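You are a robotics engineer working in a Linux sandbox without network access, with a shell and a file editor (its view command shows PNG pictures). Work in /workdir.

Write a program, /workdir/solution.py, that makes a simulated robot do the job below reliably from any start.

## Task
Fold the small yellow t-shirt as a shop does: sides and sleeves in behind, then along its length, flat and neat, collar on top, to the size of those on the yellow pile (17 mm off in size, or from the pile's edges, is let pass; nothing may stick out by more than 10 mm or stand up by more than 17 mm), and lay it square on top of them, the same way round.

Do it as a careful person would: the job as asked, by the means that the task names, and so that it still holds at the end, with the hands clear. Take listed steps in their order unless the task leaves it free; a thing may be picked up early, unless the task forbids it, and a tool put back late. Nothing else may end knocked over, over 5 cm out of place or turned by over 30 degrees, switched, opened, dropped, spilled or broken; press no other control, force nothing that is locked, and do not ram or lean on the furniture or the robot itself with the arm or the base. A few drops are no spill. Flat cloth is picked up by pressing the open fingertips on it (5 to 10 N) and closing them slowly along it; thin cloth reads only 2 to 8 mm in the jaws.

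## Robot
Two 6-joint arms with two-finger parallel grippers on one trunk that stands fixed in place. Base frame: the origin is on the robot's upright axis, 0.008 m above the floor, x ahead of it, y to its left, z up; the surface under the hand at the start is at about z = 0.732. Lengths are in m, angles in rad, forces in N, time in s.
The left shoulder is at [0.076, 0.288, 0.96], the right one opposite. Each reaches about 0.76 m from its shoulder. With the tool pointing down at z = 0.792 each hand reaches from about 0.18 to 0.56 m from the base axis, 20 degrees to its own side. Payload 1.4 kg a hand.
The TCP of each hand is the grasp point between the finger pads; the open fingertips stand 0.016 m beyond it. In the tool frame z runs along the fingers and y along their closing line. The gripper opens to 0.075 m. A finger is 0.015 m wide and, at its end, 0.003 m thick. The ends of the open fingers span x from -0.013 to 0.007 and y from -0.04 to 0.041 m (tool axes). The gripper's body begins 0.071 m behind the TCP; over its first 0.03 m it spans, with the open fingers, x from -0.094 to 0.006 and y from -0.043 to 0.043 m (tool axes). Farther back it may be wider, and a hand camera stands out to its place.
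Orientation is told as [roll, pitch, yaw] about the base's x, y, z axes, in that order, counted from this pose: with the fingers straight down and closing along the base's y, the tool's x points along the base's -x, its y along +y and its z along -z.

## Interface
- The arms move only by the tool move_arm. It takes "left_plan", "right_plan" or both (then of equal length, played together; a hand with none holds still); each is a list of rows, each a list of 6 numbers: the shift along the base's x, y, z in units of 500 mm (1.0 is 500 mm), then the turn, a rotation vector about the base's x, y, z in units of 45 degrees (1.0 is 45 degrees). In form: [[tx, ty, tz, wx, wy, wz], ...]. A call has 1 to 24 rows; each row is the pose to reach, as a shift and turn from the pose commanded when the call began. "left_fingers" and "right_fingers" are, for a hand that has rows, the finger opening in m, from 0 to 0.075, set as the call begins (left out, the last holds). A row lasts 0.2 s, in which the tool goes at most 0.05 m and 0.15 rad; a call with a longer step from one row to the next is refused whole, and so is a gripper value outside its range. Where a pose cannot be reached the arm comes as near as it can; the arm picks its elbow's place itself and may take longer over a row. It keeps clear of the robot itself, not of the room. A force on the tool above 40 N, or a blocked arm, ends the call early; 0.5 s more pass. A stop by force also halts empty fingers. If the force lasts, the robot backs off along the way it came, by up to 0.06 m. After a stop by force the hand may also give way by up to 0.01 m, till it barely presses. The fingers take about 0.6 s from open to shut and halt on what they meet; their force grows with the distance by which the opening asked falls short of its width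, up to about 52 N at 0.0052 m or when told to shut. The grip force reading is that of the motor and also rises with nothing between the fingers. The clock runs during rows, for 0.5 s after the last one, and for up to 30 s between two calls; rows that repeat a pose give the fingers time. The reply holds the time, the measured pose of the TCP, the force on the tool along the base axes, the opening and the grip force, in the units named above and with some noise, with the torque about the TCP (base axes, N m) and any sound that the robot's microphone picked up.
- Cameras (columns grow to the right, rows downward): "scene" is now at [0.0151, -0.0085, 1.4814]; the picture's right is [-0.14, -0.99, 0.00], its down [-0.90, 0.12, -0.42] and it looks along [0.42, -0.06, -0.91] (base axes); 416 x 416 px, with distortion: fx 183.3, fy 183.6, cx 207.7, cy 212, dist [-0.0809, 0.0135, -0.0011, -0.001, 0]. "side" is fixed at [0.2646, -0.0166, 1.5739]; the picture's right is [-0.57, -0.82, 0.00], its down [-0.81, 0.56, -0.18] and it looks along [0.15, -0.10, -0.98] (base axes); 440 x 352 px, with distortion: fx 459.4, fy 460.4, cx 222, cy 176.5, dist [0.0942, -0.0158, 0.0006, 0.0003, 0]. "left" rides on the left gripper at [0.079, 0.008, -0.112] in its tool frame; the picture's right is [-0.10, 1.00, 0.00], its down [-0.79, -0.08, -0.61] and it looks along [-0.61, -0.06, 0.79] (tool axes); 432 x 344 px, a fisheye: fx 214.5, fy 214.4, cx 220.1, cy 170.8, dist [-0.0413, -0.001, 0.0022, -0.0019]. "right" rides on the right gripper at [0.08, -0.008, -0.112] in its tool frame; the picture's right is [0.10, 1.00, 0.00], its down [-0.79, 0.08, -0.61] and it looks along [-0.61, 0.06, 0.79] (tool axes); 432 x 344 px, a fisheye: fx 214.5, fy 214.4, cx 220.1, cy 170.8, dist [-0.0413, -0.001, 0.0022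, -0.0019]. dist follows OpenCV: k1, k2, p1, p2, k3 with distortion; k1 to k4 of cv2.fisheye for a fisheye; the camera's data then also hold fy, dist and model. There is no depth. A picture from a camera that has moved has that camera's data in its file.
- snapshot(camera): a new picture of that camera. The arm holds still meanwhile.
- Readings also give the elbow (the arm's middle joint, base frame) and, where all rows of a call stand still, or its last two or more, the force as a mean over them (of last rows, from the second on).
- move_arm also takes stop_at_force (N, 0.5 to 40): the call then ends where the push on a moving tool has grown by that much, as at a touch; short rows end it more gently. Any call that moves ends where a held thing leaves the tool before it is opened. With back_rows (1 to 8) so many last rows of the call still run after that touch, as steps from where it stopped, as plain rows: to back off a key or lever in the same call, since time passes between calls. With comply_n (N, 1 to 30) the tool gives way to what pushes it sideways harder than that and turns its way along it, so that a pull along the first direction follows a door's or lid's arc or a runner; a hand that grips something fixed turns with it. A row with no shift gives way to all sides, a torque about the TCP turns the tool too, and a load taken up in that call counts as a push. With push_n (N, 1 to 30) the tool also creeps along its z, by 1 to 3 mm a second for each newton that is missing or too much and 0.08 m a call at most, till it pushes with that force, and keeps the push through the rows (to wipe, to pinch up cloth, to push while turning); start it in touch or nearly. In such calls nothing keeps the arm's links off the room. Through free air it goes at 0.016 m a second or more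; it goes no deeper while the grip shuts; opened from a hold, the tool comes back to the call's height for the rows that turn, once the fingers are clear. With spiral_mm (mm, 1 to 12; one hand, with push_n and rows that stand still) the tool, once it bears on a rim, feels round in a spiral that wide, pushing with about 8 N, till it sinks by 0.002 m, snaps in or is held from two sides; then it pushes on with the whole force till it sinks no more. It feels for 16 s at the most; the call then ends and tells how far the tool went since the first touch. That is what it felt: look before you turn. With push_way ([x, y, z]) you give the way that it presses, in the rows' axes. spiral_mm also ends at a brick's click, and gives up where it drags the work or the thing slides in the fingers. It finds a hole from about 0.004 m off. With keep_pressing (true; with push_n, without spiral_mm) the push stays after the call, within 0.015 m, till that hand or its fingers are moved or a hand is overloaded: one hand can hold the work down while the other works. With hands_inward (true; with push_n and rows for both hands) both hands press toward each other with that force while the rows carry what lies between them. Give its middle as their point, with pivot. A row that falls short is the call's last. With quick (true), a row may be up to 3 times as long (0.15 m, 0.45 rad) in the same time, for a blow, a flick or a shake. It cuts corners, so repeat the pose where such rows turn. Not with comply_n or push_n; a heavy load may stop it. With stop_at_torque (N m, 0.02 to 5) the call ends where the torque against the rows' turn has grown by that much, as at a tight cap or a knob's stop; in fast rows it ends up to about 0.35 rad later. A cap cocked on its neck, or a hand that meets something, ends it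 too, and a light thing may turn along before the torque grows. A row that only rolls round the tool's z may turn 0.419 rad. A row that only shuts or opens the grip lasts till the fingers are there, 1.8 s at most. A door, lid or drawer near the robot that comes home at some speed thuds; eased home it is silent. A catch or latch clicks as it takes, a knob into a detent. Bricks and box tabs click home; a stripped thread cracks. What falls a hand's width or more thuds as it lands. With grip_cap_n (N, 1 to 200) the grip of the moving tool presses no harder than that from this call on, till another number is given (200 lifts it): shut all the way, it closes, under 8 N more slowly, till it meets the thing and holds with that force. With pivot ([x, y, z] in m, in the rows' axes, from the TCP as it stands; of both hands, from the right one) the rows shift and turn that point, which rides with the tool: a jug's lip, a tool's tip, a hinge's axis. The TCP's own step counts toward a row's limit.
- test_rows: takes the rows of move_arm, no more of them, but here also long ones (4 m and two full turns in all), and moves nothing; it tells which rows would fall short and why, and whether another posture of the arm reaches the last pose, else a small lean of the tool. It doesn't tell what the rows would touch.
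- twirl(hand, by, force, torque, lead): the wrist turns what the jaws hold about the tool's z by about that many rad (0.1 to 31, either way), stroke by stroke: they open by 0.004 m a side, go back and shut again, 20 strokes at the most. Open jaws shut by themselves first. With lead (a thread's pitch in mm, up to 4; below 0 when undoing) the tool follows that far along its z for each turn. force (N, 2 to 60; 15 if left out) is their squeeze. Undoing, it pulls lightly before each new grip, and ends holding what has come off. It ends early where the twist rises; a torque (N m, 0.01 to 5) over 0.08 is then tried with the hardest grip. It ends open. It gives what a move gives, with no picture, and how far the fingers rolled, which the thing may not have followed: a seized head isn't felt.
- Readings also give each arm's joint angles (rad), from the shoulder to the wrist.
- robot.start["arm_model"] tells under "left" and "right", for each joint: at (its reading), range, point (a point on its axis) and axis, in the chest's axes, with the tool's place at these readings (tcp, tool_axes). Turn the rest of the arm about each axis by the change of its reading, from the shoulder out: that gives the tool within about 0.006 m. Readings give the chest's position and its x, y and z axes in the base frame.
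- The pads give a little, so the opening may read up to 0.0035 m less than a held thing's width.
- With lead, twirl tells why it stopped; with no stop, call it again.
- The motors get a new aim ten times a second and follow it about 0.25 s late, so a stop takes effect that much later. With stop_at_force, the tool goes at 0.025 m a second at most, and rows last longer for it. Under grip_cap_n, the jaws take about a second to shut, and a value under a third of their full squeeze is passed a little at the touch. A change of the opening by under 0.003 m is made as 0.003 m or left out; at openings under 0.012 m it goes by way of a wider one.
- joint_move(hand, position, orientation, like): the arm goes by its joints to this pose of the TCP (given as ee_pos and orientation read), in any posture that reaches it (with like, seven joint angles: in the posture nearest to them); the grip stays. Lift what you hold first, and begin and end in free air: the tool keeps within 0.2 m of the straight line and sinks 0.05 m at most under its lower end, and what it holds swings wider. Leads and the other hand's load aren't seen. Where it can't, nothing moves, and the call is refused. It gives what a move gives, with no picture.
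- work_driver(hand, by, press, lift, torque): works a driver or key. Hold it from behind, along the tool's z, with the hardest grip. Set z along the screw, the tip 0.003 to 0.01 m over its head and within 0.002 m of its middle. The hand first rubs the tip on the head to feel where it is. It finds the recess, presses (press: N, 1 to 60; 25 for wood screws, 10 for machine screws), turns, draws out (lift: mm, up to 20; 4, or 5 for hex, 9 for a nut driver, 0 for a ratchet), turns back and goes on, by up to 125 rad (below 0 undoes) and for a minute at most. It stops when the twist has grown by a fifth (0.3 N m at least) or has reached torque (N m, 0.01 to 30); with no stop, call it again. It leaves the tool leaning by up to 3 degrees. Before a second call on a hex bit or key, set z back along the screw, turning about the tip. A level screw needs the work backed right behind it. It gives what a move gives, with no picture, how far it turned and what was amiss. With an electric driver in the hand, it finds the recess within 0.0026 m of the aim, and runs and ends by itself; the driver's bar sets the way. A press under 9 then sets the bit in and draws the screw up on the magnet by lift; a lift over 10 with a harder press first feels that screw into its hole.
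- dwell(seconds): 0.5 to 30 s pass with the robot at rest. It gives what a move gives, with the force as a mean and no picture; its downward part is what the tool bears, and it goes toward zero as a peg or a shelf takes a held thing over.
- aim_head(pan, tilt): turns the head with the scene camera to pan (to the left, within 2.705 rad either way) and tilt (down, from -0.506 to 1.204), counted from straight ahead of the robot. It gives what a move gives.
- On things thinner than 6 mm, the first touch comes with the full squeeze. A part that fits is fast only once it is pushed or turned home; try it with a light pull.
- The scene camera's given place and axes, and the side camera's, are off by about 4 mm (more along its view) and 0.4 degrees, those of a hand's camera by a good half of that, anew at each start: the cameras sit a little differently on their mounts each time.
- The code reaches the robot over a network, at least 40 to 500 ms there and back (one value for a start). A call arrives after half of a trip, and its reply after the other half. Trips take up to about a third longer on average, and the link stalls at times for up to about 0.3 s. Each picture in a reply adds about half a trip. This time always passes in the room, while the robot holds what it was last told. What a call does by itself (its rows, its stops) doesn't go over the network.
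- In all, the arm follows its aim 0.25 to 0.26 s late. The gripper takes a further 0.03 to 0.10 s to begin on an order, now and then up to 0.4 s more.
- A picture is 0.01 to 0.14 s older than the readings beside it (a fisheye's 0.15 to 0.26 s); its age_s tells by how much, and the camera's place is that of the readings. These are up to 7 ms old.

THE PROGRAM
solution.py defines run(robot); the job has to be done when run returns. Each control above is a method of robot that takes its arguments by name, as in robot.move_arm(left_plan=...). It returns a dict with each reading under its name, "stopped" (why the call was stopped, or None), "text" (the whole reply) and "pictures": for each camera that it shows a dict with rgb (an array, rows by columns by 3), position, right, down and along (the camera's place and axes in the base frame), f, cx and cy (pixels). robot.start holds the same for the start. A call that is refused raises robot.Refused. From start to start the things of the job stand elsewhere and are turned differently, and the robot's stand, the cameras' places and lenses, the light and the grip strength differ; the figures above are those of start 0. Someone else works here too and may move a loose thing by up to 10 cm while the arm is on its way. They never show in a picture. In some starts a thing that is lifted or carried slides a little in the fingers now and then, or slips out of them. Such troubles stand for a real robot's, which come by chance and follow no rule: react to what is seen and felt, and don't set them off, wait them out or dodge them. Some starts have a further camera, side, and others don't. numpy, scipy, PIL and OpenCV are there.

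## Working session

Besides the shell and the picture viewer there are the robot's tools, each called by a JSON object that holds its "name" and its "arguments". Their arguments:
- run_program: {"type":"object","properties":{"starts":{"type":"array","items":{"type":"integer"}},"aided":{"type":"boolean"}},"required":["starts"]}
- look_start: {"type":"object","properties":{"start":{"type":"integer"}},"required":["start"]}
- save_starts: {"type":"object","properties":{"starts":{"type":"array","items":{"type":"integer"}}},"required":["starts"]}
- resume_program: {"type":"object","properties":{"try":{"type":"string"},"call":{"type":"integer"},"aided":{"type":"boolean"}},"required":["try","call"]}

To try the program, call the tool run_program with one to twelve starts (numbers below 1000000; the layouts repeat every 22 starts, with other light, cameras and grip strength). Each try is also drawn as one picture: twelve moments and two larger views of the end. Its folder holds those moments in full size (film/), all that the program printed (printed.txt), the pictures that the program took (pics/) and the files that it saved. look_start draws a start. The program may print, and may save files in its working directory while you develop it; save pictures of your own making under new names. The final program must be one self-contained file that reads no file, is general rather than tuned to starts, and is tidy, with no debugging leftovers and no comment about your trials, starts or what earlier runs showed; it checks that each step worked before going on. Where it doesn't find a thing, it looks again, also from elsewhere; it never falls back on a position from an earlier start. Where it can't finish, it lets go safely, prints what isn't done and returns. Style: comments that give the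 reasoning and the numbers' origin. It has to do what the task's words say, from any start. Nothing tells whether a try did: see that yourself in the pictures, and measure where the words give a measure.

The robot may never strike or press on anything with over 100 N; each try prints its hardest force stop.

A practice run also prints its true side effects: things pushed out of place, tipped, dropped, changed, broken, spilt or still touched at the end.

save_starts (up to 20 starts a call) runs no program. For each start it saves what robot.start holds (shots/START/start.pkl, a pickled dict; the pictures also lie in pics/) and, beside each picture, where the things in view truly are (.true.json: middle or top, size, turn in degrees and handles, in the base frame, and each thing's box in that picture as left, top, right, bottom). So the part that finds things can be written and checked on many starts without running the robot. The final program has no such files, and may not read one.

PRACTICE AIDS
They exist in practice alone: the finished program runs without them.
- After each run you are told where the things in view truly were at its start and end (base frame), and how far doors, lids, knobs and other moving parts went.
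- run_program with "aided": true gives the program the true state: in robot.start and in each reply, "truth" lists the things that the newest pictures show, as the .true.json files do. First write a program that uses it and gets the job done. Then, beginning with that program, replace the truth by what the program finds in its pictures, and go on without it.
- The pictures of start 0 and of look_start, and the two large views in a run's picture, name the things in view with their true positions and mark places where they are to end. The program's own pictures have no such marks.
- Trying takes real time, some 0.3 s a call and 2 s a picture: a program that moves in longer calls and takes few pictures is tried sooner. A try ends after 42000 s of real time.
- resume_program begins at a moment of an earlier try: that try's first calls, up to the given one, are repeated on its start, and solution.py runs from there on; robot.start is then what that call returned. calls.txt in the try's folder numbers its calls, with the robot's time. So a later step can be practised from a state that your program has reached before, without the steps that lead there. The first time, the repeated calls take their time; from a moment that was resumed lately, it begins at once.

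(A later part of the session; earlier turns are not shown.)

```bash
cd /workdir && cat src/f_fold.py src/g_place.py
```

```text
# ---------------------------------------------------------------------------
# Folding the sides in
# ---------------------------------------------------------------------------

# side is +1 for the left of the shirt's frame and -1 for its right. Places (u, v) are written for the left.
SLEEVE_SLANT = 0.55                 # how far the pattern's sleeve points from straight out toward the hem
CUFF = np.array([0.309, 0.244])     # held at this point of the cuff, shoulder and side are drawn equally taut
CUFF_OPENING = 0.04
CUFF_END_HEADING = -0.5             # turned so, the cuff lies down without a twist
# The cuff goes to its mirror image across CREASE. The fold's roll and the pinch use up cloth, so the folded
# edge ends about 3 mm inside that line once it lies flat, at half the pile's width.
CREASE = 0.0933
# Below the sleeves the edge is to lie a little farther in, so that the upper half will hide it.
LOWER_EDGE = 0.084
SIDE_TOLERANCE = 0.014  # so much too far out on both sides, the width is still let pass
TURNED_OVER = 0.127     # where the cloth ends inside this, a dropped sleeve has turned over onto the back
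LEFT_PART = PATTERN[:13]                                # from the left hem corner up to and round the collar
HALF_OPEN = np.vstack([LEFT_PART, STRIP[-2:]])          # with only the right side folded in
SLEEVES = {1: PATTERN[1:7], -1: PATTERN[-7:-1]}         # between the armpit and the shoulder seam


def sleeve_end(view, shirt, side):
    """How far out from the shirt's middle the cloth reaches, on the line that the cuff is carried along."""
    vs = np.arange(0.07, CUFF[1] - 0.012, 0.002)
    # Within three pixels of the cuff, the fitted pattern tells its place better than this one line does.
    return np.append(vs[view.classes(shirt.at(CUFF[0], side * vs, CLOTH_EDGE)) < 0], CUFF[1])[0]


def side_excess(view, shirt, side):
    """How much too far out a side's edge lies, at the hem and at the chest; nothing while it is hidden."""
    edge = view.trace(shirt, *[(0.02, side * 0.1), (0.25, side * 0.1)][::side], 0.005, 0.08)
    return side * np.polyval(fit_line(*edge.T), [0.02, 0.25]) - LOWER_EDGE if len(edge) >= 15 else np.zeros(2)


def sleeve_pose(rig, hand, shirt, side, place, height, share, give):
    """The pose that holds the cuff at a place, when this share of its way is done."""
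    heading = shirt.yaw + side * (SLEEVE_SLANT + (CUFF_END_HEADING - SLEEVE_SLANT) * share)
    # The hand slants forward for reach; over the cloth its camera has to stay higher than over the table.
    return {hand: rig.ease(hand, shirt.at(place[0], side * place[1], height),
                           (heading, 0.45 + 0.1 * share, side * 0.15 * share), give, 0.015 + 0.022 * share)}


def sleeve_hand(rig, shirt, side):
    """The hand that reaches both the cuff and the place where it is to lie."""
    def check(hand):
        if (distance(hand, shirt.at(0.32, side * 0.23)) > PRESS_REACH
                or distance(hand, shirt.at(0.34, -side * 0.035)) > CARRY_REACH):
            raise Trouble("a sleeve is out of reach")
        sleeve_pose(rig, hand, shirt, side, (0.32, 0.23), 0.008, 0, LEVEL)
        sleeve_pose(rig, hand, shirt, side, (0.335, -0.085), 0.016, 1, LOOSE)
        return hand

    return first_plan(check, by_nearness([0, side]))


def sight_cuff(view, shirt, side):
    """Where a hand's camera sees the cuff of a flat sleeve, as a shift (u, v) from where the head saw it.

    One of the head's pixels spans 4 mm here. A hand that is off by much more would pinch only one layer,
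    which leaves the shoulder too wide.
    """
    seen, share = fit_outline(view, SLEEVES[side], shirt, CLOTH_EDGE, (30, 12, 6), height_known=False)
    shift = shirt.local(seen.at(CUFF[0], side * CUFF[1]))[:2] * [1, side] - CUFF
    NOTE("sight", shift * 1e3, share * 100)
    return shift if share > 0.3 and np.linalg.norm(shift) < 0.02 else np.zeros(2)


def carry_cuff(rig, view, shirt, outline, side):
    """Carry one cuff low over the back, which rolls that whole side over. Returns the shirt's frame."""
    def pose(*where):
        return sleeve_pose(rig, hand, shirt, side, *where)

    # One fingertip comes down 5 mm beyond the cuff, so that the pinch takes both of the sleeve's layers.
    hand, out, begun, shift = sleeve_hand(rig, shirt, side), sleeve_end(view, shirt, side), 0.0, np.zeros(2)
    grip = (CUFF[0], out) + (CUFF_OPENING / 2 - 0.005) * np.array([np.sin(SLEEVE_SLANT), -np.cos(SLEEVE_SLANT)])
    if out < TURNED_OVER:   # dropped on the way: both fingertips go on the sleeve, so as not to take the back with it
        grip, begun = (CUFF[0] + 0.01, out - 0.045), 0.55
    over = pose(grip, 0.07, begun, FREE)
    if not approach(rig, view, over, CUFF_OPENING):
        return shirt
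    if out == CUFF[1]:
        rig.go(pose(grip, 0.02, 0.0, LEVEL), rest=1)
        shift = sight_cuff(rig.look(hand), shirt, side)
    down, lifted = pose(grip + shift, 0.008, begun, LEVEL), pose(grip + shift, 0.02, begun, LOOSE)
    touch = pinch(rig, over, down, lifted, CUFF_OPENING)
    if touch is None:
        return shirt
    # The height of the touch corrects that of the carry; the second cuff has to clear the first.
    low = np.clip(touch[0], 0.0005, 0.0125) + (0.0115 if side < 0 else 0.0175)
    shirt = fit_outline(rig.look(), outline, shirt, CLOTH_EDGE)[0]      # closing the jaws draws the shirt along
    held = shirt.local(rig.tip(hand)[0])[:2] * [1, side] - shift
    NOTE("pinched", side, hand[0], round(rig.gap(hand) * 1e3, 1), out * 1e3, held * 1e3)
    if begun:
        held[1] = 2 * (out + 0.006) - held[1]       # where that spot lay on the flat shirt
    arc = []
    for share in np.linspace(begun + 0.15, 1, 12):
        way = (1 - np.cos(np.pi * share)) / 2
        # A bow toward the hem keeps the side slack while it turns over; the pull at the end straightens it.
        end = held + [np.interp(way, [0, 0.35, 0.65, 0.9], [0, -0.02, -0.01, 0.013]), 2 * (CREASE - held[1]) * way]
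        arc.append(pose(end, low + 0.04 * np.sin(np.pi * share), share, LOOSE))
    if carry(rig, arc, step=0.045):
        before = np.inf
        for _ in range(TRIES):
            hem, chest = side_excess(rig.look(), shirt, side)
            NOTE("edge", np.array([hem, chest]) * 1e3)
            if not 0.003 < max(hem, chest) < before - 0.002:    # a pull that gains nothing drags the whole shirt
                break
            before = max(hem, chest)
            # Taking the cuff farther across draws the edge in at the chest; toward the collar, at the hem.
            across = np.clip(1.2 * chest - 0.15 * hem, 0.0, 0.015)
            end = end + [np.clip(0.6 * hem + 0.25 * across, 0.0, 0.015), -across]
            carry(rig, [pose(end, low, 1, FREE)])
        outward = np.array([np.sin(CUFF_END_HEADING), -np.cos(CUFF_END_HEADING)])
        release(rig, lambda way, up: pose(end + way * outward, low + up, 1, LOOSE), 0.04)
        rig.go(pose(end, low + 0.08, 1, FREE), step=0.03)
        rig.park()
    else:
        let_go(rig, [hand])
    return shirt


def fold_side(rig, shirt, side):
    """Fold one side in, the right one first, until the picture shows it done. Returns the shirt's frame."""
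    def locate(view, span):
        places = [search(view, shape, shirt, CLOTH_EDGE, span) for shape in (before, after)]
        frame, share = max((fit_outline(view, outline, place, CLOTH_EDGE) for place in places), key=lambda fit: fit[1])
        NOTE("share", share * 100)
        if share < 0.2:
            raise Trouble("the shirt can't be made out")
        return frame, view

    def reach(place):
        for each in {side, 1}:
            sleeve_hand(rig, place, each)

    before, after, outline = (PATTERN, HALF_OPEN, PATTERN) if side < 0 else (HALF_OPEN, STRIP, LEFT_PART)
    for _ in range(TRIES):
        TAG("side" + "2" * (side > 0), shirt)
        shirt, view = look_for(rig, shirt.at(0.23, 0.0), locate)
        NOTE("check", sleeve_end(view, shirt, side) * 1e3, side_excess(view, shirt, side) * 1e3)
        if max(sleeve_end(view, shirt, side) - CREASE, *side_excess(view, shirt, side)) < SIDE_TOLERANCE:
            return shirt
        moved = bring_within_reach(rig, view, shirt, before, reach, 0.0)
        if side > 0:    # the edge that is folded already helps to follow the shirt, with the shape that it really has
            folded = view.trace(shirt, (0.41, -0.09), (0.01, -0.09), CLOTH_EDGE)[::6]
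            outline = np.vstack([LEFT_PART, folded, folded[-1:] * [0, 1]])
        shirt = moved or carry_cuff(rig, view, shirt, outline, side)
    raise Trouble("a side could not be folded in")


# ---------------------------------------------------------------------------
# Folding along the length
# ---------------------------------------------------------------------------

LENGTH = 0.228          # from the fold to the collar's points; drawing it onto the pile shortens it by 5 mm
LOWER_HALF = 0.168      # from the hem to the fold, which gives that length; the roll and the collar take the rest
SHOULDER_OPENING = 0.044
# The hands slant in from the sides, where there is room for them. Their heading goes from the first to the second
# of these: the arms need the one to reach the shoulders and the other to keep clear of their beam at the hem.
SHOULDER_HEADINGS = (0.9, 1.9)
# Where the shoulders are let go, from the hem's middle. Being drawn onto the pile will shift the upper half
# by a centimetre on the lower one, so it is laid off by that much the other way, turned about the fold's middle.
SHOULDER_GOAL, SHOULDER_TURN = np.array([-0.026, -0.009]), 0.047
# A fold that is farther out of place or more askew than this leaves the hem showing. Lesser errors are left,
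# since each lift lets the folded sleeves sag.
FOLD_LIMIT, SKEW_LIMIT = 0.02, 0.14
HELD_UP = 0.07          # higher than this, the folded sleeves would drop out
ARCH = 0.05


def find_strip(view, guess, span):
    """The shirt with both sides folded in, in a frame that puts its neck where the pattern has it."""
    strip = Piece(view, search(view, STRIP, guess, 0.008, span), 0.0, 0.445, 0.008)
    neck = strip.far[abs(strip.far[:, 1]) < 0.022, 0]
    if len(neck) < 3:
        raise Trouble("the collar can't be made out")
    strip = Piece(view, strip.frame.moved(np.median(neck) - NECK - 0.001, 0.0), 0.0, 0.445, 0.008)
    NOTE("strip", strip.widths * 1e3, *[SIDE[h] * 1e3 * np.interp([0.02, 0.12, 0.22, 0.32, 0.40], *strip.sides[h][::int(SIDE[h])].T) for h in HANDS])
    return strip


def find_hem(view, guess):
    """The frame of the strip's lower half, which lies flat while the shoulders are held up."""
    sides = [view.trace(guess, *[(0.015, side * 0.088), (0.2, side * 0.088)][::side], 0.008) for side in (1, -1)]
    frame = guess
    if min(map(len, sides)) > 20:
        slope, offset = np.mean([fit_line(*edge.T) for edge in sides], axis=0)
        frame = guess.moved(0.0, offset, np.arctan(slope))
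    hem = view.trace(frame, (0.0, -0.07), (0.0, 0.07), 0.005)
    if len(hem) > 8:
        frame = frame.moved(np.median(hem[:, 0]), 0.0)
    NOTE("hem", list(map(len, sides)), len(hem), guess.local(frame.origin)[:2] * 1e3, np.degrees(frame.yaw - guess.yaw))
    return frame


def fold_errors(view, hem):
    """How much too near the hem the fold lies, and how much too far it is turned clockwise."""
    fold = view.trace(hem, (LOWER_HALF, 0.06), (LOWER_HALF, -0.06), 0.02, 0.06)
    if len(fold) <= 8:
        return 0.0, 0.0
    slope, place = fit_line(*fold.T[::-1])
    return LOWER_HALF - place, slope + SHOULDER_TURN / 2


def shoulder_poses(rig, middle, v, heights, share, give):
    """Both hands' poses, v to either side of a frame's origin, when this share of their way is done."""
    heading = np.interp(share, (0.0, 0.5), SHOULDER_HEADINGS)
    return {hand: rig.ease(hand, middle.at(0.0, SIDE[hand] * v, height),
                           (middle.yaw - SIDE[hand] * heading, 0.65, 0.0), give)
            for hand, height in zip(HANDS, heights + np.zeros(2))}


def shoulder_arc(rig, start, goal, v, low):
    """From where the shoulders are held up, in a flat arch to where they are let go."""
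    arc, (u, aside, _) = [], goal.local(start.origin)
    for share in np.linspace(0, 1, 12):
        over = (1 - np.cos(np.pi * share)) / 2
        askew = max(0.0, 1 - 2 * over)          # halfway, the hands are in line with the lower half
        middle = goal.moved(u * (1 - over), askew * aside, askew * (start.yaw - goal.yaw))
        height = HELD_UP * (1 - share) + low * share + ARCH * np.sin(np.pi * share)
        arc.append(shoulder_poses(rig, middle, v, height, 0.1 + 0.9 * over, FREE if share < 0.5 else LOOSE))
    return arc


def carry_shoulders(rig, strip):
    """Lay the upper half back over the lower one, which brings the front up.

    Returns the folded shirt's frame, or None if the strip still lies open.
    """
    # The far fingertips come down on the shoulder seams, 2 cm in from the sides.
    frame, v = strip.frame, strip.widths[1] / 2 - 0.021
    seam = np.interp([v, -v], *strip.far[::-1, ::-1].T).clip(0.41, 0.436).mean()
    grip = frame.moved(seam - SHOULDER_OPENING / 2 * np.sin(SHOULDER_HEADINGS[0]), 0.0)
    over, down, lifted = (shoulder_poses(rig, grip, *where)
                          for where in ((v + 0.02, 0.07, 0, FREE), (v, 0.012, 0, LEVEL), (v, 0.025, 0.05, LOOSE)))
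    if not approach(rig, strip.view, over, SHOULDER_OPENING):
        return None
    touch = pinch(rig, over, down, lifted, SHOULDER_OPENING)
    if touch is None:
        return None
    low = 0.023 + touch.clip(0.003, 0.011)
    # A pull straightens the strip, and brings its hem onto the table, into sight and away from the beam.
    us = np.arange(-0.05, 0.12, 0.005)
    beside = frame.at(us[:, None], [-0.11, 0.11])
    hidden = ((strip.view.classes(beside) == 0) | (beside[..., 0] < BEAM_HALF[0] + 0.075)).any(1)
    pull = np.clip(max(us[hidden], default=-0.1) + 0.03, 0.01, 0.08)
    NOTE("shoulders", seam * 1e3, "pull", pull * 1e3, frame.origin[:2] * 1e3)
    pull, lift = first_plan(lambda way: (way, [
        shoulder_poses(rig, grip.moved(way * s, 0.0), v, HELD_UP * (0.4 + 0.6 * s), 0.1 * s, FREE)
        for s in (0.3, 0.6, 1.0)]), pull - np.array([0.0, 0.01, 0.02]))
    # Lifting also draws the hem along, by 0.4 of the height.
    held, frame = grip.moved(pull, 0.0), frame.moved(pull + 0.4 * HELD_UP, 0.0)
    turn, again = SHOULDER_TURN, False
    while carry(rig, lift, step=0.04):
        frame = find_hem(rig.look(), frame)
        goal = frame.moved(*SHOULDER_GOAL, turn)
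        arc = shoulder_arc(rig, held, goal, v, low)
        if not carry(rig, arc[1:], **SWIFT):
            done = rig.progress(arc)
            if done < 9 and any(holding(rig, [hand]) for hand in HANDS):
                rig.follow(arc[done::-1])       # the hand that still holds takes the upper half back
                break
            rig.follow(arc[done:])
        TAG("cend", frame.moved(0.305, 0, np.pi))
        excess, skew = fold_errors(rig.look(), frame)
< truncated lines 268-346 >
...ay[1], away[0]))


def triangulate_print(views, guess):
    """Where the emblem is, by these pictures' lines of sight (the first one's if they don't meet), or None."""
    rows, sums = [0.2 * UP[None]], [0.2 * guess.origin[2:]]     # the guessed height counts a little too
    for view in views:
        emblem = find_print(view, guess)
        if emblem:
            sight = unit(emblem.origin - view.pose[0])
            rows.append(np.eye(3) - np.outer(sight, sight))
            sums.append(rows[-1] @ emblem.origin)
    if len(rows) == 1:
        return None
    rows, sums = np.vstack(rows), np.concatenate(sums)
    point = np.linalg.lstsq(rows, sums, rcond=None)[0]
    NOTE("tri", len(rows) // 3, np.linalg.norm(rows @ point - sums) * 1e3, (point[2] - guess.origin[2]) * 1e3)
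    return point if np.linalg.norm(rows @ point - sums) < 0.007 else triangulate_print(views[:1], guess)


def measure_packet(view, guess):
    """The packet as seen from above, in a frame at its middle, with its size and its emblem's place."""
    emblem = find_print(view, guess.moved(0, 0, w=PRINT_HEIGHT))
    if emblem is None:
        raise Trouble("the folded shirt does not show its front")
    if np.cos(emblem.yaw - guess.yaw) < 0:
        guess = guess.moved(0.0, 0.0, np.pi)
    packet = Piece(view, search(view, PACKET, guess, 0.012, 0.06), -LENGTH / 2, LENGTH / 2, 0.02)
    if min(len(packet.near), len(packet.far)) < 8:
        raise Trouble("the folded shirt's ends can't be made out")
    near, far = np.median(packet.near[:, 0]), np.sort(packet.far[:, 0])[-2]
    packet = Piece(view, packet.frame.moved((near + far) / 2, 0.0), (near - far) / 2, (far - near) / 2, 0.02)
    packet.length, packet.emblem = far - near, packet.frame.local(emblem.origin)[:2]
    NOTE("packet", packet.length * 1e3, packet.widths * 1e3, guess.local(packet.frame.origin)[:2] * 1e3, np.degrees(wrap(packet.frame.yaw - guess.yaw)), "em", packet.emblem * 1e3)
    return packet


def locate_packet(view, guess, span):
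    frame, share = fit_outline(view, PACKET, search(view, PACKET, guess, 0.012, span), 0.012, (5, 4))
    NOTE("located", share * 100, guess.local(frame.origin)[:2] * 1e3, np.degrees(wrap(frame.yaw - guess.yaw)))
    if share < 0.3:
        raise Trouble("the folded shirt can't be made out")
    return frame, view


def starting_place(rig, view):
    """Where the packet is drawn from: 4 cm off the pile, at as little slant as reach and free table allow."""
    def check(slant):
        spot = rig.pile.moved(0.0, 0.0, DIAGONAL).moved(AXLE, 0.0, slant).at(0.2, 0.0)
        place = Frame(*spot[:2], rig.cal.table, rig.pile.yaw + slant)
        if (min(distance(hand, spot) for hand in HANDS) > SLIDE_REACH - 0.022
                or beyond(place.at(*outline_points(1.23 * PACKET)[0].T)) > 0.004):
            raise Trouble("there is no room beside the pile")
        return place

    beyond = overhang_gauge(view, rig.cal.table)
    return first_plan(check, np.append(np.arange(SLANT, 1.1, 0.05), 0.0))


def plan_slide(rig, start, goal):
    """One hand presses on the packet's middle and takes it to the goal, or part of the way there."""
    def plan(option):
        turn, end, hand = option
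        way = [Frame(*(start.origin + s * (end - start.origin)), start.yaw + s * turn) for s in np.linspace(0, 1, 12)]
        if min(pile_distance(rig, frame, PACKET) for frame in way[1:]) < min(0.012, pile_distance(rig, start, PACKET)):
            raise Trouble("the pile is in the way")
        far = max(way[0], way[-1], key=lambda frame: distance(hand, frame.origin))
        if distance(hand, far.origin) > SLIDE_REACH:
            raise Trouble("the folded shirt is out of reach")
        # Far out, the hand has to slant along the arm, and to press on the near side of the middle.
        heading = bearing(hand, far.origin) - far.yaw
        u, v = min(0.0, PRESS_REACH + 0.01 - distance(hand, far.origin)) * np.array([np.cos(heading), np.sin(heading)])
        if abs(turn) > 0.6:     # a wide turn needs the wrist's roll in both directions
            heading = bearing(hand, (start.origin + end) / 2) - start.yaw - turn / 2
        return plan_shove(rig, start, way[-1], {hand: (u, v, heading, 0.0)})

    turn = wrap(goal.yaw - start.yaw)
    aside = goal.origin + 0.1 * rig.pile.axes[:, 1]     # from here the way to the goal is free of the pile
    ends = [goal.origin] + [start.origin + share * (aside - start.origin) for share in (1.0, 0.7, 0.5, 0.3, 0.0)]
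    return first_plan(plan, [(turn * part, end, hand) for part in (1.0, 0.5) for end in ends for hand in HANDS[::-1]])


def bring_beside_pile(rig, frame):
    """Turn and slide the packet to its starting place, and measure both it and the pile afresh."""
    for _ in range(2 * TRIES):
        TAG("turn", frame.moved(-0.22, 0))
        frame, view = look_for(rig, frame.origin, lambda view, span: locate_packet(view, frame, span))
        goal = starting_place(rig, view)
        NOTE("goal", np.degrees(goal.yaw - rig.pile.yaw), goal.local(frame.origin)[:2] * 1e3, np.degrees(wrap(frame.yaw - goal.yaw)), pile_distance(rig, frame, PACKET) * 1e3)
        # A nearly stretched arm hardly turns the packet and may push it out of reach, so more is left to the draw.
        stretched = min(distance(hand, goal.origin) for hand in HANDS) > CARRY_REACH
        off, askew = (0.04, 0.28) if stretched else (0.03, 0.12)
        if (np.linalg.norm(frame.origin - goal.origin) < off and abs(wrap(frame.yaw - goal.yaw)) < askew
                and pile_distance(rig, frame, PACKET) > 0.018):
            TAG("pile2", rig.pile.moved(-0.22, 0))
            find_pile(rig)
            TAG("packet", frame.moved(-0.22, 0))
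            packet = measure_packet(look_from_above(rig, frame), frame)
            size = np.array([packet.length, packet.widths.mean()])
            if abs(size - np.ptp(PACKET, axis=0)).max() > TOLERANCE + 0.005:    # measured to about 5 mm
                raise Trouble("the folded shirt has not come out at the pile's size")
            if np.cos(packet.frame.yaw - goal.yaw) > 0.9:       # the outline alone doesn't tell collar from fold
                return packet
            frame = packet.frame
        else:
            frame = shove(rig, view, plan_slide(rig, frame, goal))
    raise Trouble("the folded shirt could not be brought beside the pile")


def corner_pose(rig, corner, height, give=LOOSE):
    """The right hand's pose at the origin of a frame that is turned like the packet."""
    angles = corner.yaw + CORNER_HEADING, 0.0, CORNER_LEAN
    return {"right": rig.ease("right", corner.at(0.0, 0.0, height), angles, give)}


def draw_onto_pile(rig, corner, grip, emblem):
    """Draw the held packet home, steering by its print. grip and emblem are places (u, v) on the packet.

    Returns the corner's last frame, and whether the packet has arrived.
    """
    def place(hitch, turn):
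        return track.moved(*hitch, turn - DIAGONAL)

    def drawbar(turn):
        return np.array([np.cos(turn), np.sin(turn)])

    def stride(turn):
        swung = hitch + DRAWBAR * (drawbar(askew) - drawbar(turn)) - 0.3 * step * drawbar(turn)
        end, height = swung - 0.7 * step * drawbar(turn), DRAW_HEIGHT + DRAW_SLOPE * max(along - step, 0.0)
        return turn, end, [corner_pose(rig, place(spot, turn), height) for spot in (swung, end)]

    # In the track's frame the packet comes in along +u; hitch is the fingers' place and home their goal.
    track = rig.pile.moved(0.0, 0.0, DIAGONAL)
    home, target = (track.local(rig.pile.at(*spot))[:2] for spot in (grip, emblem))
    hitch, turn = track.local(corner.origin)[:2], wrap(corner.yaw - rig.pile.yaw)
    axle = hitch - home + DRAWBAR * (drawbar(turn) - drawbar(0.0))
    if np.linalg.norm(axle) > 0.13:
        # Up over the pile's edge, and straight for the axle's goal until the print lies on top.
        start, turn = hitch, np.arctan2(axle[1], axle[0])
        hitch = home + [DRAWBAR, 0.0] + (0.115 - DRAWBAR) * drawbar(turn)
        path = [corner_pose(rig, place(start + share * (hitch - start), turn), height)
                for share, height in ((0.1, 0.024), (0.3, 0.044), (0.8, 0.055), (1.0, DRAW_HEIGHT + 0.1 * DRAW_SLOPE))]
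    else:
        path = [corner_pose(rig, place(hitch, turn), DRAW_HEIGHT)]
    # Far out the hand has to tilt for reach, and the packet then runs about 5 mm wide of its line.
    lead = np.interp(distance("right", rig.pile.at(*grip)), (0.43, 0.46), (0.0, 0.005))
    before, reckoned = 0.0, None
    for _ in range(2 * TRIES):
        if not carry(rig, path, step=0.017):
            return place(track.local(rig.tip("right")[0])[:2], turn), False
        guess = place(hitch, turn).moved(*(emblem - grip), w=PRINT_HEIGHT)
        seen = triangulate_print([rig.look("right"), rig.look()], guess)
        # Unseen, the print is taken to follow the fingers; the pinch has gathered 15 mm of the cloth between them.
        middle = (track.local(guess.origin) - [0.015, 0, 0] if seen is None else track.local(seen))[:2] - target
        askew = np.arcsin(np.clip((middle[1] - hitch[1] + home[1]) / (target[0] - home[0]), -0.9, 0.9))
        # The cloth bends at the fingers: by a fifth of the last swing, and by 0.03 rad under the pull alone.
        along, aside = middle + [CREEP, 0.0] + AXLE * (drawbar(askew - 0.2 * (askew - before) - 0.03) - drawbar(0.0))
        # A look places the axle no better than reckoning on from the last one does (5 mm), so both count alike.
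        aside = aside if reckoned is None else (aside + reckoned) / 2
        NOTE("at", np.array([along, aside]) * 1e3, np.degrees(askew))
        if along > 0.02:
            # The axle is steered for its line half of the way ahead, as it drifts aside while it hangs off the pile.
            # A wide swing back bunches the cloth, so the slant shrinks by 0.3 rad a step toward the goal.
            step, widest = min(along - 0.012, 0.028), min(0.95, 0.15 + 11 * along)
            turn = np.clip(np.arctan2(aside + lead, max(along / 2, 0.034)), -widest, widest)
        elif turn == 0.0 and along < 0.006 and abs(askew) < 0.06:
            break
        else:
            turn = 0.0 if turn in (LAST_SLANT, 0.0) else LAST_SLANT
            step = max(along - SWING_DRAG * (abs(askew - turn) + turn), 0.0)
        turn, hitch, path = first_plan(stride, turn * np.array([1.0, 0.8, 0.6, 0.3]))     # as wide as the arm reaches
        before, reckoned = askew, aside - step * np.sin(turn)
    return place(hitch, turn), True


def lay_on_pile(rig, frame):
    packet = None
    rig.face(rig.pile.at(0.1, 0.2))
    for _ in range(TRIES):
        if packet is None:
            packet = bring_beside_pile(rig, frame)
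            # The outer fingertip comes down 6 mm beyond the corner, which is rounded by 3 percent.
            grip = (-0.97 * np.array([packet.length, packet.widths[0]]) / 2
                    + INWARD * (CORNER_OPENING / 2 * np.cos(CORNER_LEAN) - 0.006))
            corner = packet.frame.moved(*grip)
        poses = [corner_pose(rig, corner, *step) for step in ((0.09, LOOSE), (0.016, CORNER_GIVE), (0.03, LOOSE))]
        # Under 2.5 mm, the jaws hold only the upper half.
        if (approach(rig, rig.look(), poses[0], CORNER_OPENING)
                and pinch(rig, *poses, CORNER_OPENING, 0.0025) is not None):
            TAG("drag", rig.pile.moved(-0.22, 0))
            corner, arrived = draw_onto_pile(rig, corner, grip, packet.emblem)
            if arrived:
                release(rig, lambda way, up: corner_pose(rig, corner.moved(*(-way * INWARD)), DRAW_HEIGHT + up),
                        way=0.03, opening=0.03)
            let_go(rig, ["right"])
            if arrived or np.linalg.norm(rig.pile.local(corner.origin)[:2] - grip) < 0.02:
                return
        frame = Frame(*corner.at(*-grip)[:2], rig.cal.table, corner.yaw)
        if np.linalg.norm(rig.pile.local(frame.origin)[:2]) > 0.19:     # still on the table: begin again
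            packet = None
        else:
            emblem = find_print(look_from_above(rig, corner), corner.moved(*(packet.emblem - grip), w=0.015))
            if emblem:
                corner = Frame(*emblem.origin[:2], rig.pile.origin[2], corner.yaw).moved(*(grip - packet.emblem))
    raise Trouble("the folded shirt could not be held by its corner")


def pat_flat(rig):
    """Press once near each corner: the pinches and the fold's ends leave puffs there of up to 6 mm."""
    def pose(spot, height, give):
        return {"right": rig.ease("right", rig.pile.at(*spot, height), (rig.pile.yaw, 0.0, 0.0), give)}

    # With the jaws 5 cm apart, the fingertips stay 25 mm from the edges, which could curl up and catch on them.
    NOTE("top", TOP(rig))
    for spot in ((-0.083, -0.04), (-0.083, 0.04), (0.067, 0.04), (0.067, -0.04)):
        over, down = pose(spot, 0.08, LOOSE), pose(spot, 0.018, LEVEL)
        rig.travel(over, fingers=0.05)
        if not rig.go(down):
            rig.stay(down, 4, **SHOVE)
        rise(rig, over)
        NOTE("top", TOP(rig))
    rig.park()


def inspect(rig):
    """Measure the shirt on the pile against the task's tolerance, and say how it lies."""
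    TAG("laid", rig.pile.moved(-0.22, 0))
    packet = measure_packet(look_from_above(rig, rig.pile), rig.pile)
    size, wanted = np.array([packet.length, packet.widths.max()]), np.ptp(FOLDED, axis=0)
    halves = np.array([[-1, -1], [-1, 1], [1, -1], [1, 1]]) / 2
    corners = packet.frame.at(halves[:, 0] * packet.length, halves[:, 1] * packet.widths.repeat(2))
    off = abs(rig.pile.local(corners)[:, :2] - halves * wanted).max()
    print(f"The shirt measures {1e3 * size[1]:.0f} x {1e3 * size[0]:.0f} mm, those of the pile "
          f"{1e3 * wanted[1]:.0f} x {1e3 * wanted[0]:.0f} mm; its edges are within {1e3 * off:.0f} mm of theirs.")
    if max(off, *abs(size - wanted)) > TOLERANCE:
        raise Trouble("its size or its place is farther off than is let pass")


# ---------------------------------------------------------------------------
# The job
# ---------------------------------------------------------------------------

def run(robot):
    rig = Rig(robot)
    to_do = ["folding the sides in", "folding along the length", "laying the shirt square on the pile"]
    try:
        rig.park()
        shirt = calibrate(rig)
        find_pile(rig)
        for side in (-1, 1):
            shirt = fold_side(rig, shirt, side)
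        to_do.pop(0)
        packet = fold_length(rig, shirt)
        to_do.pop(0)
        lay_on_pile(rig, packet)
        TAG("pat", rig.pile)
        pat_flat(rig)
        inspect(rig)
        print("Done.")
    except Exception as why:        # whatever has gone wrong, the hands must not be left on the cloth
        NOTE("FAIL", TRACE())
        print(f"Not done: {', '.join(to_do)} ({why}).")
        try:
            let_go(rig, HANDS)
        except (Trouble, robot.Refused) as why:
            print(f"The hands could not be taken clear ({why}).")
```

{"name": "run_program", "arguments": {"starts": [987283,834252,19440,112545,455658,134195,183366,396327,730288,496759,756835,750699]}}

```text
start 987283: the program ran to its end; ended at 302 s after 194 calls; force stops 0; side effects: none; picture: runs/083_start987283/film.png
truly, at the start (base frame, m): small yellow t-shirt middle [0.441, -0.026, 0.745], its own corners (two of the hem, then the upper outer ends) [[0.208, -0.191, 0.744], [0.211, 0.142, 0.745], [0.558, 0.225, 0.745], [0.554, -0.279, 0.745]], the middle of its top edge [0.644, -0.028, 0.744], 100% lying open; folded yellow t-shirt middle [0.302, -0.443, 0.774], turned -85.0 degrees; folded yellow t-shirt middle [0.314, -0.433, 0.753], turned -88.0 degrees
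truly, at the end (base frame, m): small yellow t-shirt middle [0.295, -0.444, 0.797], its own corners (two of the hem, then the upper outer ends) [[0.367, -0.389, 0.789], [0.37, -0.48, 0.79], [0.312, -0.406, 0.794], [0.348, -0.495, 0.804]], the middle of its top edge [0.409, -0.437, 0.786], 27% lying open; folded yellow t-shirt middle [0.302, -0.443, 0.774], turned -85.0 degrees; folded yellow t-shirt middle [0.314, -0.433, 0.753], turned -88.0 degrees
The shirt measures 185 x 217 mm, those of the pile 181 x 218 mm; its edges are within 9 mm of theirs.
Done.

start 834252: the program ran to its end; ended at 305 s after 205 calls; force stops 0; side effects: none; picture: runs/083_start834252/film.png
truly, at the start (base frame, m): small yellow t-shirt middle [0.52, -0.101, 0.748], its own corners (two of the hem, then the upper outer ends) [[0.285, -0.263, 0.747], [0.292, 0.07, 0.748], [0.64, 0.149, 0.749], [0.629, -0.355, 0.748]], the middle of its top edge [0.723, -0.105, 0.747], 100% lying open; folded yellow t-shirt middle [0.384, -0.537, 0.777], turned -82.0 degrees; folded yellow t-shirt middle [0.394, -0.53, 0.756], turned -85.0 degrees
truly, at the end (base frame, m): small yellow t-shirt middle [0.372, -0.537, 0.8], its own corners (two of the hem, then the upper outer ends) [[0.437, -0.5, 0.795], [0.444, -0.567, 0.793], [0.365, -0.559, 0.798], [0.438, -0.574, 0.813]], the middle of its top edge [0.493, -0.516, 0.789], 29% lying open; folded yellow t-shirt middle [0.384, -0.537, 0.777], turned -82.0 degrees; folded yellow t-shirt middle [0.394, -0.53, 0.756], turned -85.0 degrees
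The shirt measures 197 x 227 mm, those of the pile 181 x 218 mm; its edges are within 12 mm of theirs.
Done.

start 19440: the program ran to its end; ended at 360 s after 220 calls; force stops 0; side effects: none; picture: runs/083_start19440/film.png
truly, at the start (base frame, m): small yellow t-shirt middle [0.523, -0.033, 0.739], its own corners (two of the hem, then the upper outer ends) [[0.318, -0.232, 0.739], [0.269, 0.098, 0.739], [0.599, 0.233, 0.741], [0.673, -0.266, 0.74]], the middle of its top edge [0.723, -0.003, 0.739], 100% lying open
truly, at the end (base frame, m): small yellow t-shirt middle [0.532, -0.47, 0.792], its own corners (two of the hem, then the upper outer ends) [[0.597, -0.401, 0.783], [0.618, -0.496, 0.784], [0.53, -0.462, 0.783], [0.581, -0.505, 0.796]], the middle of its top edge [0.643, -0.455, 0.78], 27% lying open
The shirt measures 188 x 218 mm, those of the pile 181 x 218 mm; its edges are within 16 mm of theirs.
Done.

start 112545: the program ran to its end; ended at 359 s after 215 calls; force stops 0; side effects: none; picture: runs/083_start112545/film.png
truly, at the start (base frame, m): small yellow t-shirt middle [0.507, -0.111, 0.741], its own corners (two of the hem, then the upper outer ends) [[0.248, -0.232, 0.741], [0.31, 0.096, 0.741], [0.667, 0.115, 0.742], [0.572, -0.381, 0.742]], the middle of its top edge [0.706, -0.149, 0.741], 100% lying open; folded yellow t-shirt middle [0.356, -0.585, 0.77], turned -126.0 degrees; folded yellow t-shirt middle [0.365, -0.582, 0.749], turned -129.0 degrees
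truly, at the end (base frame, m): small yellow t-shirt middle [0.345, -0.581, 0.793], its own corners (two of the hem, then the upper outer ends) [[0.432, -0.592, 0.786], [0.375, -0.663, 0.786], [0.349, -0.573, 0.785], [0.366, -0.635, 0.795]], the middle of its top edge [0.442, -0.645, 0.782], 27% lying open; folded yellow t-shirt middle [0.356, -0.585, 0.77], turned -126.0 degrees; folded yellow t-shirt middle [0.365, -0.582, 0.749], turned -129.0 degrees
The shirt measures 188 x 219 mm, those of the pile 181 x 218 mm; its edges are within 7 mm of theirs.
Done.

start 455658: the program ran to its end; ended at 297 s after 184 calls; force stops 0; side effects: none; picture: runs/083_start455658/film.png
truly, at the start (base frame, m): small yellow t-shirt middle [0.437, 0.082, 0.737], its own corners (two of the hem, then the upper outer ends) [[0.175, -0.031, 0.736], [0.246, 0.295, 0.737], [0.603, 0.304, 0.737], [0.495, -0.189, 0.738]], the middle of its top edge [0.635, 0.039, 0.736], 100% lying open; folded yellow t-shirt middle [0.365, -0.341, 0.766], turned -96.0 degrees; folded yellow t-shirt middle [0.375, -0.345, 0.744], turned -99.0 degrees
truly, at the end (base frame, m): small yellow t-shirt middle [0.358, -0.339, 0.789], its own corners (two of the hem, then the upper outer ends) [[0.44, -0.299, 0.781], [0.424, -0.403, 0.781], [0.393, -0.295, 0.788], [0.403, -0.381, 0.792]], the middle of its top edge [0.472, -0.357, 0.778], 27% lying open; folded yellow t-shirt middle [0.365, -0.341, 0.766], turned -96.0 degrees; folded yellow t-shirt middle [0.375, -0.345, 0.744], turned -99.0 degrees
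The shirt measures 188 x 218 mm, those of the pile 181 x 218 mm; its edges are within 7 mm of theirs.
Done.

start 134195: the program ran to its end; ended at 384 s after 221 calls; force stops 0; side effects: none; picture: runs/083_start134195/film.png
truly, at the start (base frame, m): small yellow t-shirt middle [0.464, 0.092, 0.747], its own corners (two of the hem, then the upper outer ends) [[0.219, -0.055, 0.746], [0.247, 0.277, 0.747], [0.6, 0.333, 0.748], [0.557, -0.17, 0.747]], the middle of its top edge [0.666, 0.074, 0.746], 100% lying open; folded yellow t-shirt middle [0.488, -0.368, 0.776], turned -89.0 degrees; folded yellow t-shirt middle [0.498, -0.367, 0.755], turned -91.0 degrees
truly, at the end (base frame, m): small yellow t-shirt middle [0.478, -0.365, 0.799], its own corners (two of the hem, then the upper outer ends) [[0.554, -0.348, 0.793], [0.543, -0.412, 0.793], [0.485, -0.353, 0.791], [0.532, -0.415, 0.809]], the middle of its top edge [0.597, -0.367, 0.788], 28% lying open
The shirt measures 191 x 226 mm, those of the pile 181 x 218 mm; its edges are within 11 mm of theirs.
Done.

start 183366: the program ran to its end; ended at 339 s after 204 calls; force stops 0; side effects: none; picture: runs/083_start183366/film.png
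truly, at the start (base frame, m): small yellow t-shirt middle [0.495, 0.086, 0.741], its own corners (two of the hem, then the upper outer ends) [[0.294, -0.116, 0.741], [0.239, 0.212, 0.741], [0.566, 0.354, 0.742], [0.65, -0.144, 0.742]], the middle of its top edge [0.695, 0.12, 0.741], 100% lying open; folded yellow t-shirt middle [0.407, -0.403, 0.77], turned -73.0 degrees; folded yellow t-shirt middle [0.417, -0.391, 0.749], turned -75.0 degrees
truly, at the end (base frame, m): small yellow t-shirt middle [0.398, -0.406, 0.792], its own corners (two of the hem, then the upper outer ends) [[0.458, -0.35, 0.787], [0.476, -0.407, 0.788], [0.41, -0.368, 0.789], [0.458, -0.436, 0.793]], the middle of its top edge [0.514, -0.37, 0.782], 28% lying open; folded yellow t-shirt middle [0.407, -0.403, 0.77], turned -73.0 degrees
The shirt measures 189 x 228 mm, those of the pile 181 x 218 mm; its edges are within 8 mm of theirs.
Done.

start 396327: the program ran to its end; ended at 310 s after 204 calls; force stops 0; side effects: none; picture: runs/083_start396327/film.png
truly, at the start (base frame, m): small yellow t-shirt middle [0.449, -0.004, 0.751], its own corners (two of the hem, then the upper outer ends) [[0.207, -0.155, 0.75], [0.229, 0.178, 0.75], [0.58, 0.24, 0.751], [0.546, -0.263, 0.751]], the middle of its top edge [0.651, -0.017, 0.75], 100% lying open; folded yellow t-shirt middle [0.341, -0.481, 0.779], turned -123.0 degrees; folded yellow t-shirt middle [0.351, -0.478, 0.758], turned -126.0 degrees
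truly, at the end (base frame, m): small yellow t-shirt middle [0.333, -0.477, 0.802], its own corners (two of the hem, then the upper outer ends) [[0.409, -0.498, 0.795], [0.352, -0.57, 0.795], [0.346, -0.463, 0.797], [0.347, -0.545, 0.809]], the middle of its top edge [0.43, -0.542, 0.791], 27% lying open; folded yellow t-shirt middle [0.341, -0.482, 0.779], turned -123.0 degrees; folded yellow t-shirt middle [0.351, -0.478, 0.758], turned -126.0 degrees
The shirt measures 186 x 220 mm, those of the pile 181 x 218 mm; its edges are within 9 mm of theirs.
Done.

start 730288: the program ran to its end; ended at 347 s after 204 calls; force stops 0; side effects: none; picture: runs/083_start730288/film.png
truly, at the start (base frame, m): small yellow t-shirt middle [0.461, 0.221, 0.737], its own corners (two of the hem, then the upper outer ends) [[0.242, 0.037, 0.737], [0.217, 0.369, 0.737], [0.555, 0.482, 0.738], [0.594, -0.022, 0.738]], the middle of its top edge [0.662, 0.237, 0.737], 100% lying open; folded yellow t-shirt middle [0.497, -0.31, 0.766], turned -80.0 degrees; folded yellow t-shirt middle [0.506, -0.305, 0.745], turned -83.0 degrees
truly, at the end (base frame, m): small yellow t-shirt middle [0.484, -0.316, 0.79], its own corners (two of the hem, then the upper outer ends) [[0.547, -0.239, 0.782], [0.559, -0.364, 0.781], [0.474, -0.295, 0.781], [0.533, -0.35, 0.794]], the middle of its top edge [0.602, -0.295, 0.778], 28% lying open
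The shirt measures 187 x 222 mm, those of the pile 181 x 218 mm; its edges are within 8 mm of theirs.
Done.

start 496759: the program ran to its end; ended at 310 s after 207 calls; force stops 0; side effects: none; picture: runs/083_start496759/film.png
truly, at the start (base frame, m): small yellow t-shirt middle [0.482, 0.057, 0.736], its own corners (two of the hem, then the upper outer ends) [[0.211, -0.032, 0.735], [0.311, 0.286, 0.736], [0.667, 0.264, 0.736], [0.516, -0.218, 0.736]], the middle of its top edge [0.675, -0.004, 0.735], 100% lying open; folded yellow t-shirt middle [0.343, -0.442, 0.765], turned -98.0 degrees; folded yellow t-shirt middle [0.353, -0.441, 0.743], turned -101.0 degrees
truly, at the end (base frame, m): small yellow t-shirt middle [0.333, -0.435, 0.787], its own corners (two of the hem, then the upper outer ends) [[0.414, -0.41, 0.781], [0.399, -0.484, 0.78], [0.373, -0.387, 0.784], [0.373, -0.481, 0.792]], the middle of its top edge [0.447, -0.453, 0.777], 27% lying open; folded yellow t-shirt middle [0.343, -0.442, 0.765], turned -98.0 degrees; folded yellow t-shirt middle [0.353, -0.441, 0.743], turned -101.0 degrees
The shirt measures 184 x 220 mm, those of the pile 181 x 218 mm; its edges are within 9 mm of theirs.
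Done.

start 756835: the program ran to its end; ended at 396 s after 209 calls; force stops 0; side effects: none; picture: runs/083_start756835/film.png
truly, at the start (base frame, m): small yellow t-shirt middle [0.483, -0.062, 0.752], its own corners (two of the hem, then the upper outer ends) [[0.211, -0.15, 0.752], [0.313, 0.167, 0.752], [0.669, 0.144, 0.753], [0.515, -0.337, 0.753]], the middle of its top edge [0.676, -0.124, 0.752], 100% lying open; folded yellow t-shirt middle [0.396, -0.555, 0.781], turned -128.0 degrees; folded yellow t-shirt middle [0.405, -0.553, 0.76], turned -131.0 degrees
truly, at the end (base frame, m): small yellow t-shirt middle [0.394, -0.548, 0.803], its own corners (two of the hem, then the upper outer ends) [[0.477, -0.581, 0.798], [0.441, -0.62, 0.798], [0.455, -0.54, 0.801], [0.4, -0.617, 0.809]], the middle of its top edge [0.484, -0.619, 0.793], 28% lying open; folded yellow t-shirt middle [0.396, -0.555, 0.781], turned -128.0 degrees; folded yellow t-shirt middle [0.405, -0.553, 0.76], turned -131.0 degrees
The shirt measures 189 x 219 mm, those of the pile 181 x 218 mm; its edges are within 9 mm of theirs.
Done.

start 750699: the program ran to its end; ended at 401 s after 213 calls; force stops 0; side effects: none; picture: runs/083_start750699/film.png
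truly, at the start (base frame, m): small yellow t-shirt middle [0.507, -0.111, 0.75], its own corners (two of the hem, then the upper outer ends) [[0.248, -0.232, 0.75], [0.31, 0.096, 0.75], [0.667, 0.115, 0.751], [0.572, -0.381, 0.751]], the middle of its top edge [0.706, -0.149, 0.75], 100% lying open; folded yellow t-shirt middle [0.356, -0.585, 0.779], turned -126.0 degrees; folded yellow t-shirt middle [0.365, -0.582, 0.758], turned -129.0 degrees
truly, at the end (base frame, m): small yellow t-shirt middle [0.346, -0.581, 0.802], its own corners (two of the hem, then the upper outer ends) [[0.432, -0.624, 0.797], [0.376, -0.67, 0.795], [0.413, -0.57, 0.799], [0.36, -0.644, 0.811]], the middle of its top edge [0.438, -0.644, 0.792], 27% lying open; folded yellow t-shirt middle [0.356, -0.585, 0.779], turned -126.0 degrees; folded yellow t-shirt middle [0.365, -0.582, 0.758], turned -129.0 degrees
The shirt measures 192 x 218 mm, those of the pile 181 x 218 mm; its edges are within 8 mm of theirs.
Done.
```

```bash
cd /workdir && python3 dev/clean.py 083 | grep -v '^packet'; cat dev/clean.py; cat dev/s16.py
```

```text
19440 pile [ 546 -466  777] -80.6 | du  -2 dv  -9 yaw  0.5 | size 218 x 168/188 (before 221 x 169/180 slant 0.41 emb [-7  0]) emb [-9  0] off 11
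112545 pile [ 360 -582  778] -126.1 | du  -1 dv  -4 yaw  0.7 | size 219 x 177/188 (before 218 x 172/187 slant 0.39 emb [-3 -1]) emb [-5 -3] off 6
134195 pile [ 489 -365  780] -88.4 | du  -1 dv  -0 yaw -1.6 | size 226 x 165/191 (before 224 x 169/183 slant 0.42 emb [2 2]) emb [-1  0] off 7
183366 pile [ 408 -403  781] -72.5 | du   1 dv  -2 yaw -0.3 | size 228 x 169/189 (before 227 x 167/187 slant 0.49 emb [0 3]) emb [-2  1] off 6
396327 pile [ 344 -480  791] -123.1 | du   2 dv  -2 yaw -2.0 | size 220 x 168/186 (before 219 x 169/186 slant 0.43 emb [-1  0]) emb [-5 -2] off 8
455658 pile [ 367 -340  773] -95.9 | du   2 dv  -1 yaw -0.9 | size 218 x 168/188 (before 220 x 170/188 slant 0.47 emb [-2  0]) emb [-7 -4] off 4
496759 pile [ 346 -442  773] -97.9 | du  -0 dv   3 yaw  2.2 | size 220 x 169/184 (before 223 x 170/179 slant 0.45 emb [-2 -3]) emb [-5 -9] off 10
730288 pile [ 498 -311  776] -80.0 | du  -3 dv  -3 yaw -1.3 | size 222 x 173/187 (before 226 x 171/188 slant 0.42 emb [-3  2]) emb [-3 -4] off 7
750699 pile [ 357 -583  787] -126.1 | du  -2 dv  -2 yaw  1.0 | size 218 x 173/192 (before 214 x 174/196 slant 0.35 emb [-8  3]) emb [-10   0] off 5
756835 pile [ 400 -552  790] -128.1 | du   4 dv   1 yaw -0.5 | size 219 x 166/189 (before 218 x 170/187 slant 0.43 emb [-2  1]) emb [-7 -1] off 5
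834252 pile [ 381 -539  785] -82.1 | du   0 dv   1 yaw  1.8 | size 227 x 169/197 (before 230 x 169/183 slant 0.49 emb [ 1 -4]) emb [-3 -9] off 8
987283 pile [ 302 -443  782] -84.9 | du   0 dv  -3 yaw -2.0 | size 218 x 172/185 (before 219 x 169/178 slant 0.50 emb [-2  2]) emb [-4 -1] off 8
"""clean.py RUN: replay the calibration of a clean try, then show pile / packet / end from above"""
import sys
ARGS=sys.argv[1:]
__name__='x'
exec(open('/workdir/dev/recal.py').read())
from multiprocessing import Pool
def view_of(rig,f):
    v=View(pic(f)); cam='right' if 'right' in os.path.basename(f) else 'left'
    A=rot(rot_vector(v.told[1]@MOUNT[cam][1].T)); rd=(v.told[0]-A@MOUNT[cam][0],A)
    v.pose=rig.cal.camera_pose(cam,v,rd); v.warmth[:]=1; v.tip=rig.cal.true_pose(cam,*rd)[0]; return v
def top(v,P,h,label):
    q=0.0008; g=0.14-np.arange(int(0.28/q))*q; hh=0.12-np.arange(int(0.24/q))*q
    uv=v.project(P.at(g[:,None],hh,h)).astype(np.float32); a=cv2.remap(v.lens['rgb'],uv[...,0],uv[...,1],2).astype(np.float32); a*=190/np.percentile(a[...,0],80)
    y=a.mean(2); a=(a+3*(cv2.GaussianBlur(y,(0,0),1)-cv2.GaussianBlur(y,(0,0),6))[...,None]).clip(0,255).astype(np.uint8)
    for u,w in outline_points(FOLDED,0.008)[0]: cv2.circle(a,(int((0.12-w)/q),int((0.14-u)/q)),1,(0,0,255),-1)
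    cv2.putText(a,label,(3,12),0,0.45,(255,0,255)); return a
def one(d):
    s=d.split('start')[1]; rig=Fake(d); c=d+'/cal.pkl'
    if os.path.exists(c): rig.cal.errors,rig.cal.table=pickle.load(open(c,'rb'))
    else:
        calibrate(rig); pickle.dump((rig.cal.errors,rig.cal.table),open(c,'wb'))
    fs=[f for f in sorted(glob.glob(d+'/pics/*.png')) if ('right' in os.path.basename(f) or 'left' in os.path.basename(f)) and int(os.path.basename(f)[:3])>54]
    vs=[v for v in (view_of(rig,f) for f in fs) if v.tip[2]-rig.cal.table>0.15]
    def guess(v):
        p,A=v.pose; return p
    # pile pictures: the first, and the third from last
    def pile_of(v):
        best=(None,0)
        g=Frame(*v.tip[:2],rig.cal.table+0.04,-1.5)
        g=search(v,FOLDED,g,PILE_EDGE,0.25,np.pi/2,0.008)
        return fit_pile(v,g)
    P,sh=pile_of(vs[-3])
    try: K=measure_packet(vs[-1],P)
    except Trouble as e: return s+' '+str(e),[top(vs[-1],P,0.018,s)]*2
    L=P.local(K.frame.origin)*1e3
    g=search(vs[-2],PACKET,Frame(*vs[-2].tip[:2],rig.cal.table,P.yaw+0.5),0.012,0.25,0.8,0.008)
    K0=measure_packet(vs[-2],g)
    cs=np.array([[1,1],[1,-1],[-1,-1],[-1,1]])/2
    off=(P.local(K.frame.at(*(cs*[K.length,K.widths.mean()]).T))[:,:2]-cs*np.ptp(FOLDED,axis=0))*1e3
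    txt='%s pile %s %.1f | du %3.0f dv %3.0f yaw %4.1f | size %3.0f x %3.0f/%3.0f (before %3.0f x %3.0f/%3.0f slant %.2f emb %s) emb %s off %.0f'%(s,(P.origin*1e3).round().astype(int),np.degrees(P.yaw)-90,L[0],L[1],np.degrees(wrap(K.frame.yaw-P.yaw)),K.length*1e3,*K.widths*1e3,K0.length*1e3,*K0.widths*1e3,wrap(K0.frame.yaw-P.yaw),(K0.emblem*1e3).round().astype(int),(K.emblem*1e3).round().astype(int),abs(off).max())
    return txt,[top(vs[-2],K0.frame,0.018,s+' before'),top(vs[-1],P,0.018,s)]
ds=sorted(glob.glob(f'/workdir/runs/{ARGS[0]}_start*'),key=lambda s:int(s.split('start')[1]))
R=[one(d) for d in ds]
for t,_ in R: print(t)
for k,n in ((0,'b'),(1,'a')):
    ims=[r[1][k] for r in R]; ims+=[ims[0]*0]*(-len(ims)%6)
    Image.fromarray(np.vstack([np.hstack(ims[k:k+6]) for k in range(0,len(ims),6)])).save(f'/tmp/{n}.png')
import sys
src=open('/workdir/dev/clean.py').read().split("ds=sorted")[0]; exec(src)
def sil(v,F,h):
    g=np.stack(np.meshgrid(*[np.arange(-150,151)*1e-3]*2,indexing='ij'),-1)
    m=np.nan_to_num(v.sample(v.yellow,v.project(F.at(g[...,0],g[...,1],h))),nan=-1)>0
    m=cv2.morphologyEx(np.uint8(m),cv2.MORPH_OPEN,np.ones((4,4),np.uint8))
    n,lab,st,_=cv2.connectedComponentsWithStats(m); return g[lab==1+st[1:,4].argmax()]*1e3
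for r in ARGS:
  for d in sorted(glob.glob(f'/workdir/runs/{r}_start*')):
    rig=Fake(d); rig.cal.errors,rig.cal.table=pickle.load(open(d+'/cal.pkl','rb'))
    fs=[f for f in sorted(glob.glob(d+'/pics/*.png')) if ('right' in os.path.basename(f) or 'left' in os.path.basename(f)) and int(os.path.basename(f)[:3])>54]
    vs=[v for v in (view_of(rig,f) for f in fs) if v.tip[2]-rig.cal.table>0.15]
    v=vs[-3]; P,sh=fit_pile(v,search(v,FOLDED,Frame(*v.tip[:2],rig.cal.table+0.04,-1.5),PILE_EDGE,0.25,np.pi/2,0.008))
    try:
        a,b=sil(v,P,PILE_EDGE),sil(vs[-1],P,0.016)
        over=np.concatenate([a.min(0)-b.min(0),b.max(0)-a.max(0)])
        rect=lambda p:np.sort(cv2.minAreaRect(np.float32(p))[1])
        print(d[-16:].rjust(16),'pile',np.ptp(a,axis=0),'over fold,right,collar,left',over.round(),'max %.0f'%abs(over).max(),'size+',(rect(b)-rect(a)).round())
    except Exception as e: print(d,e)
```

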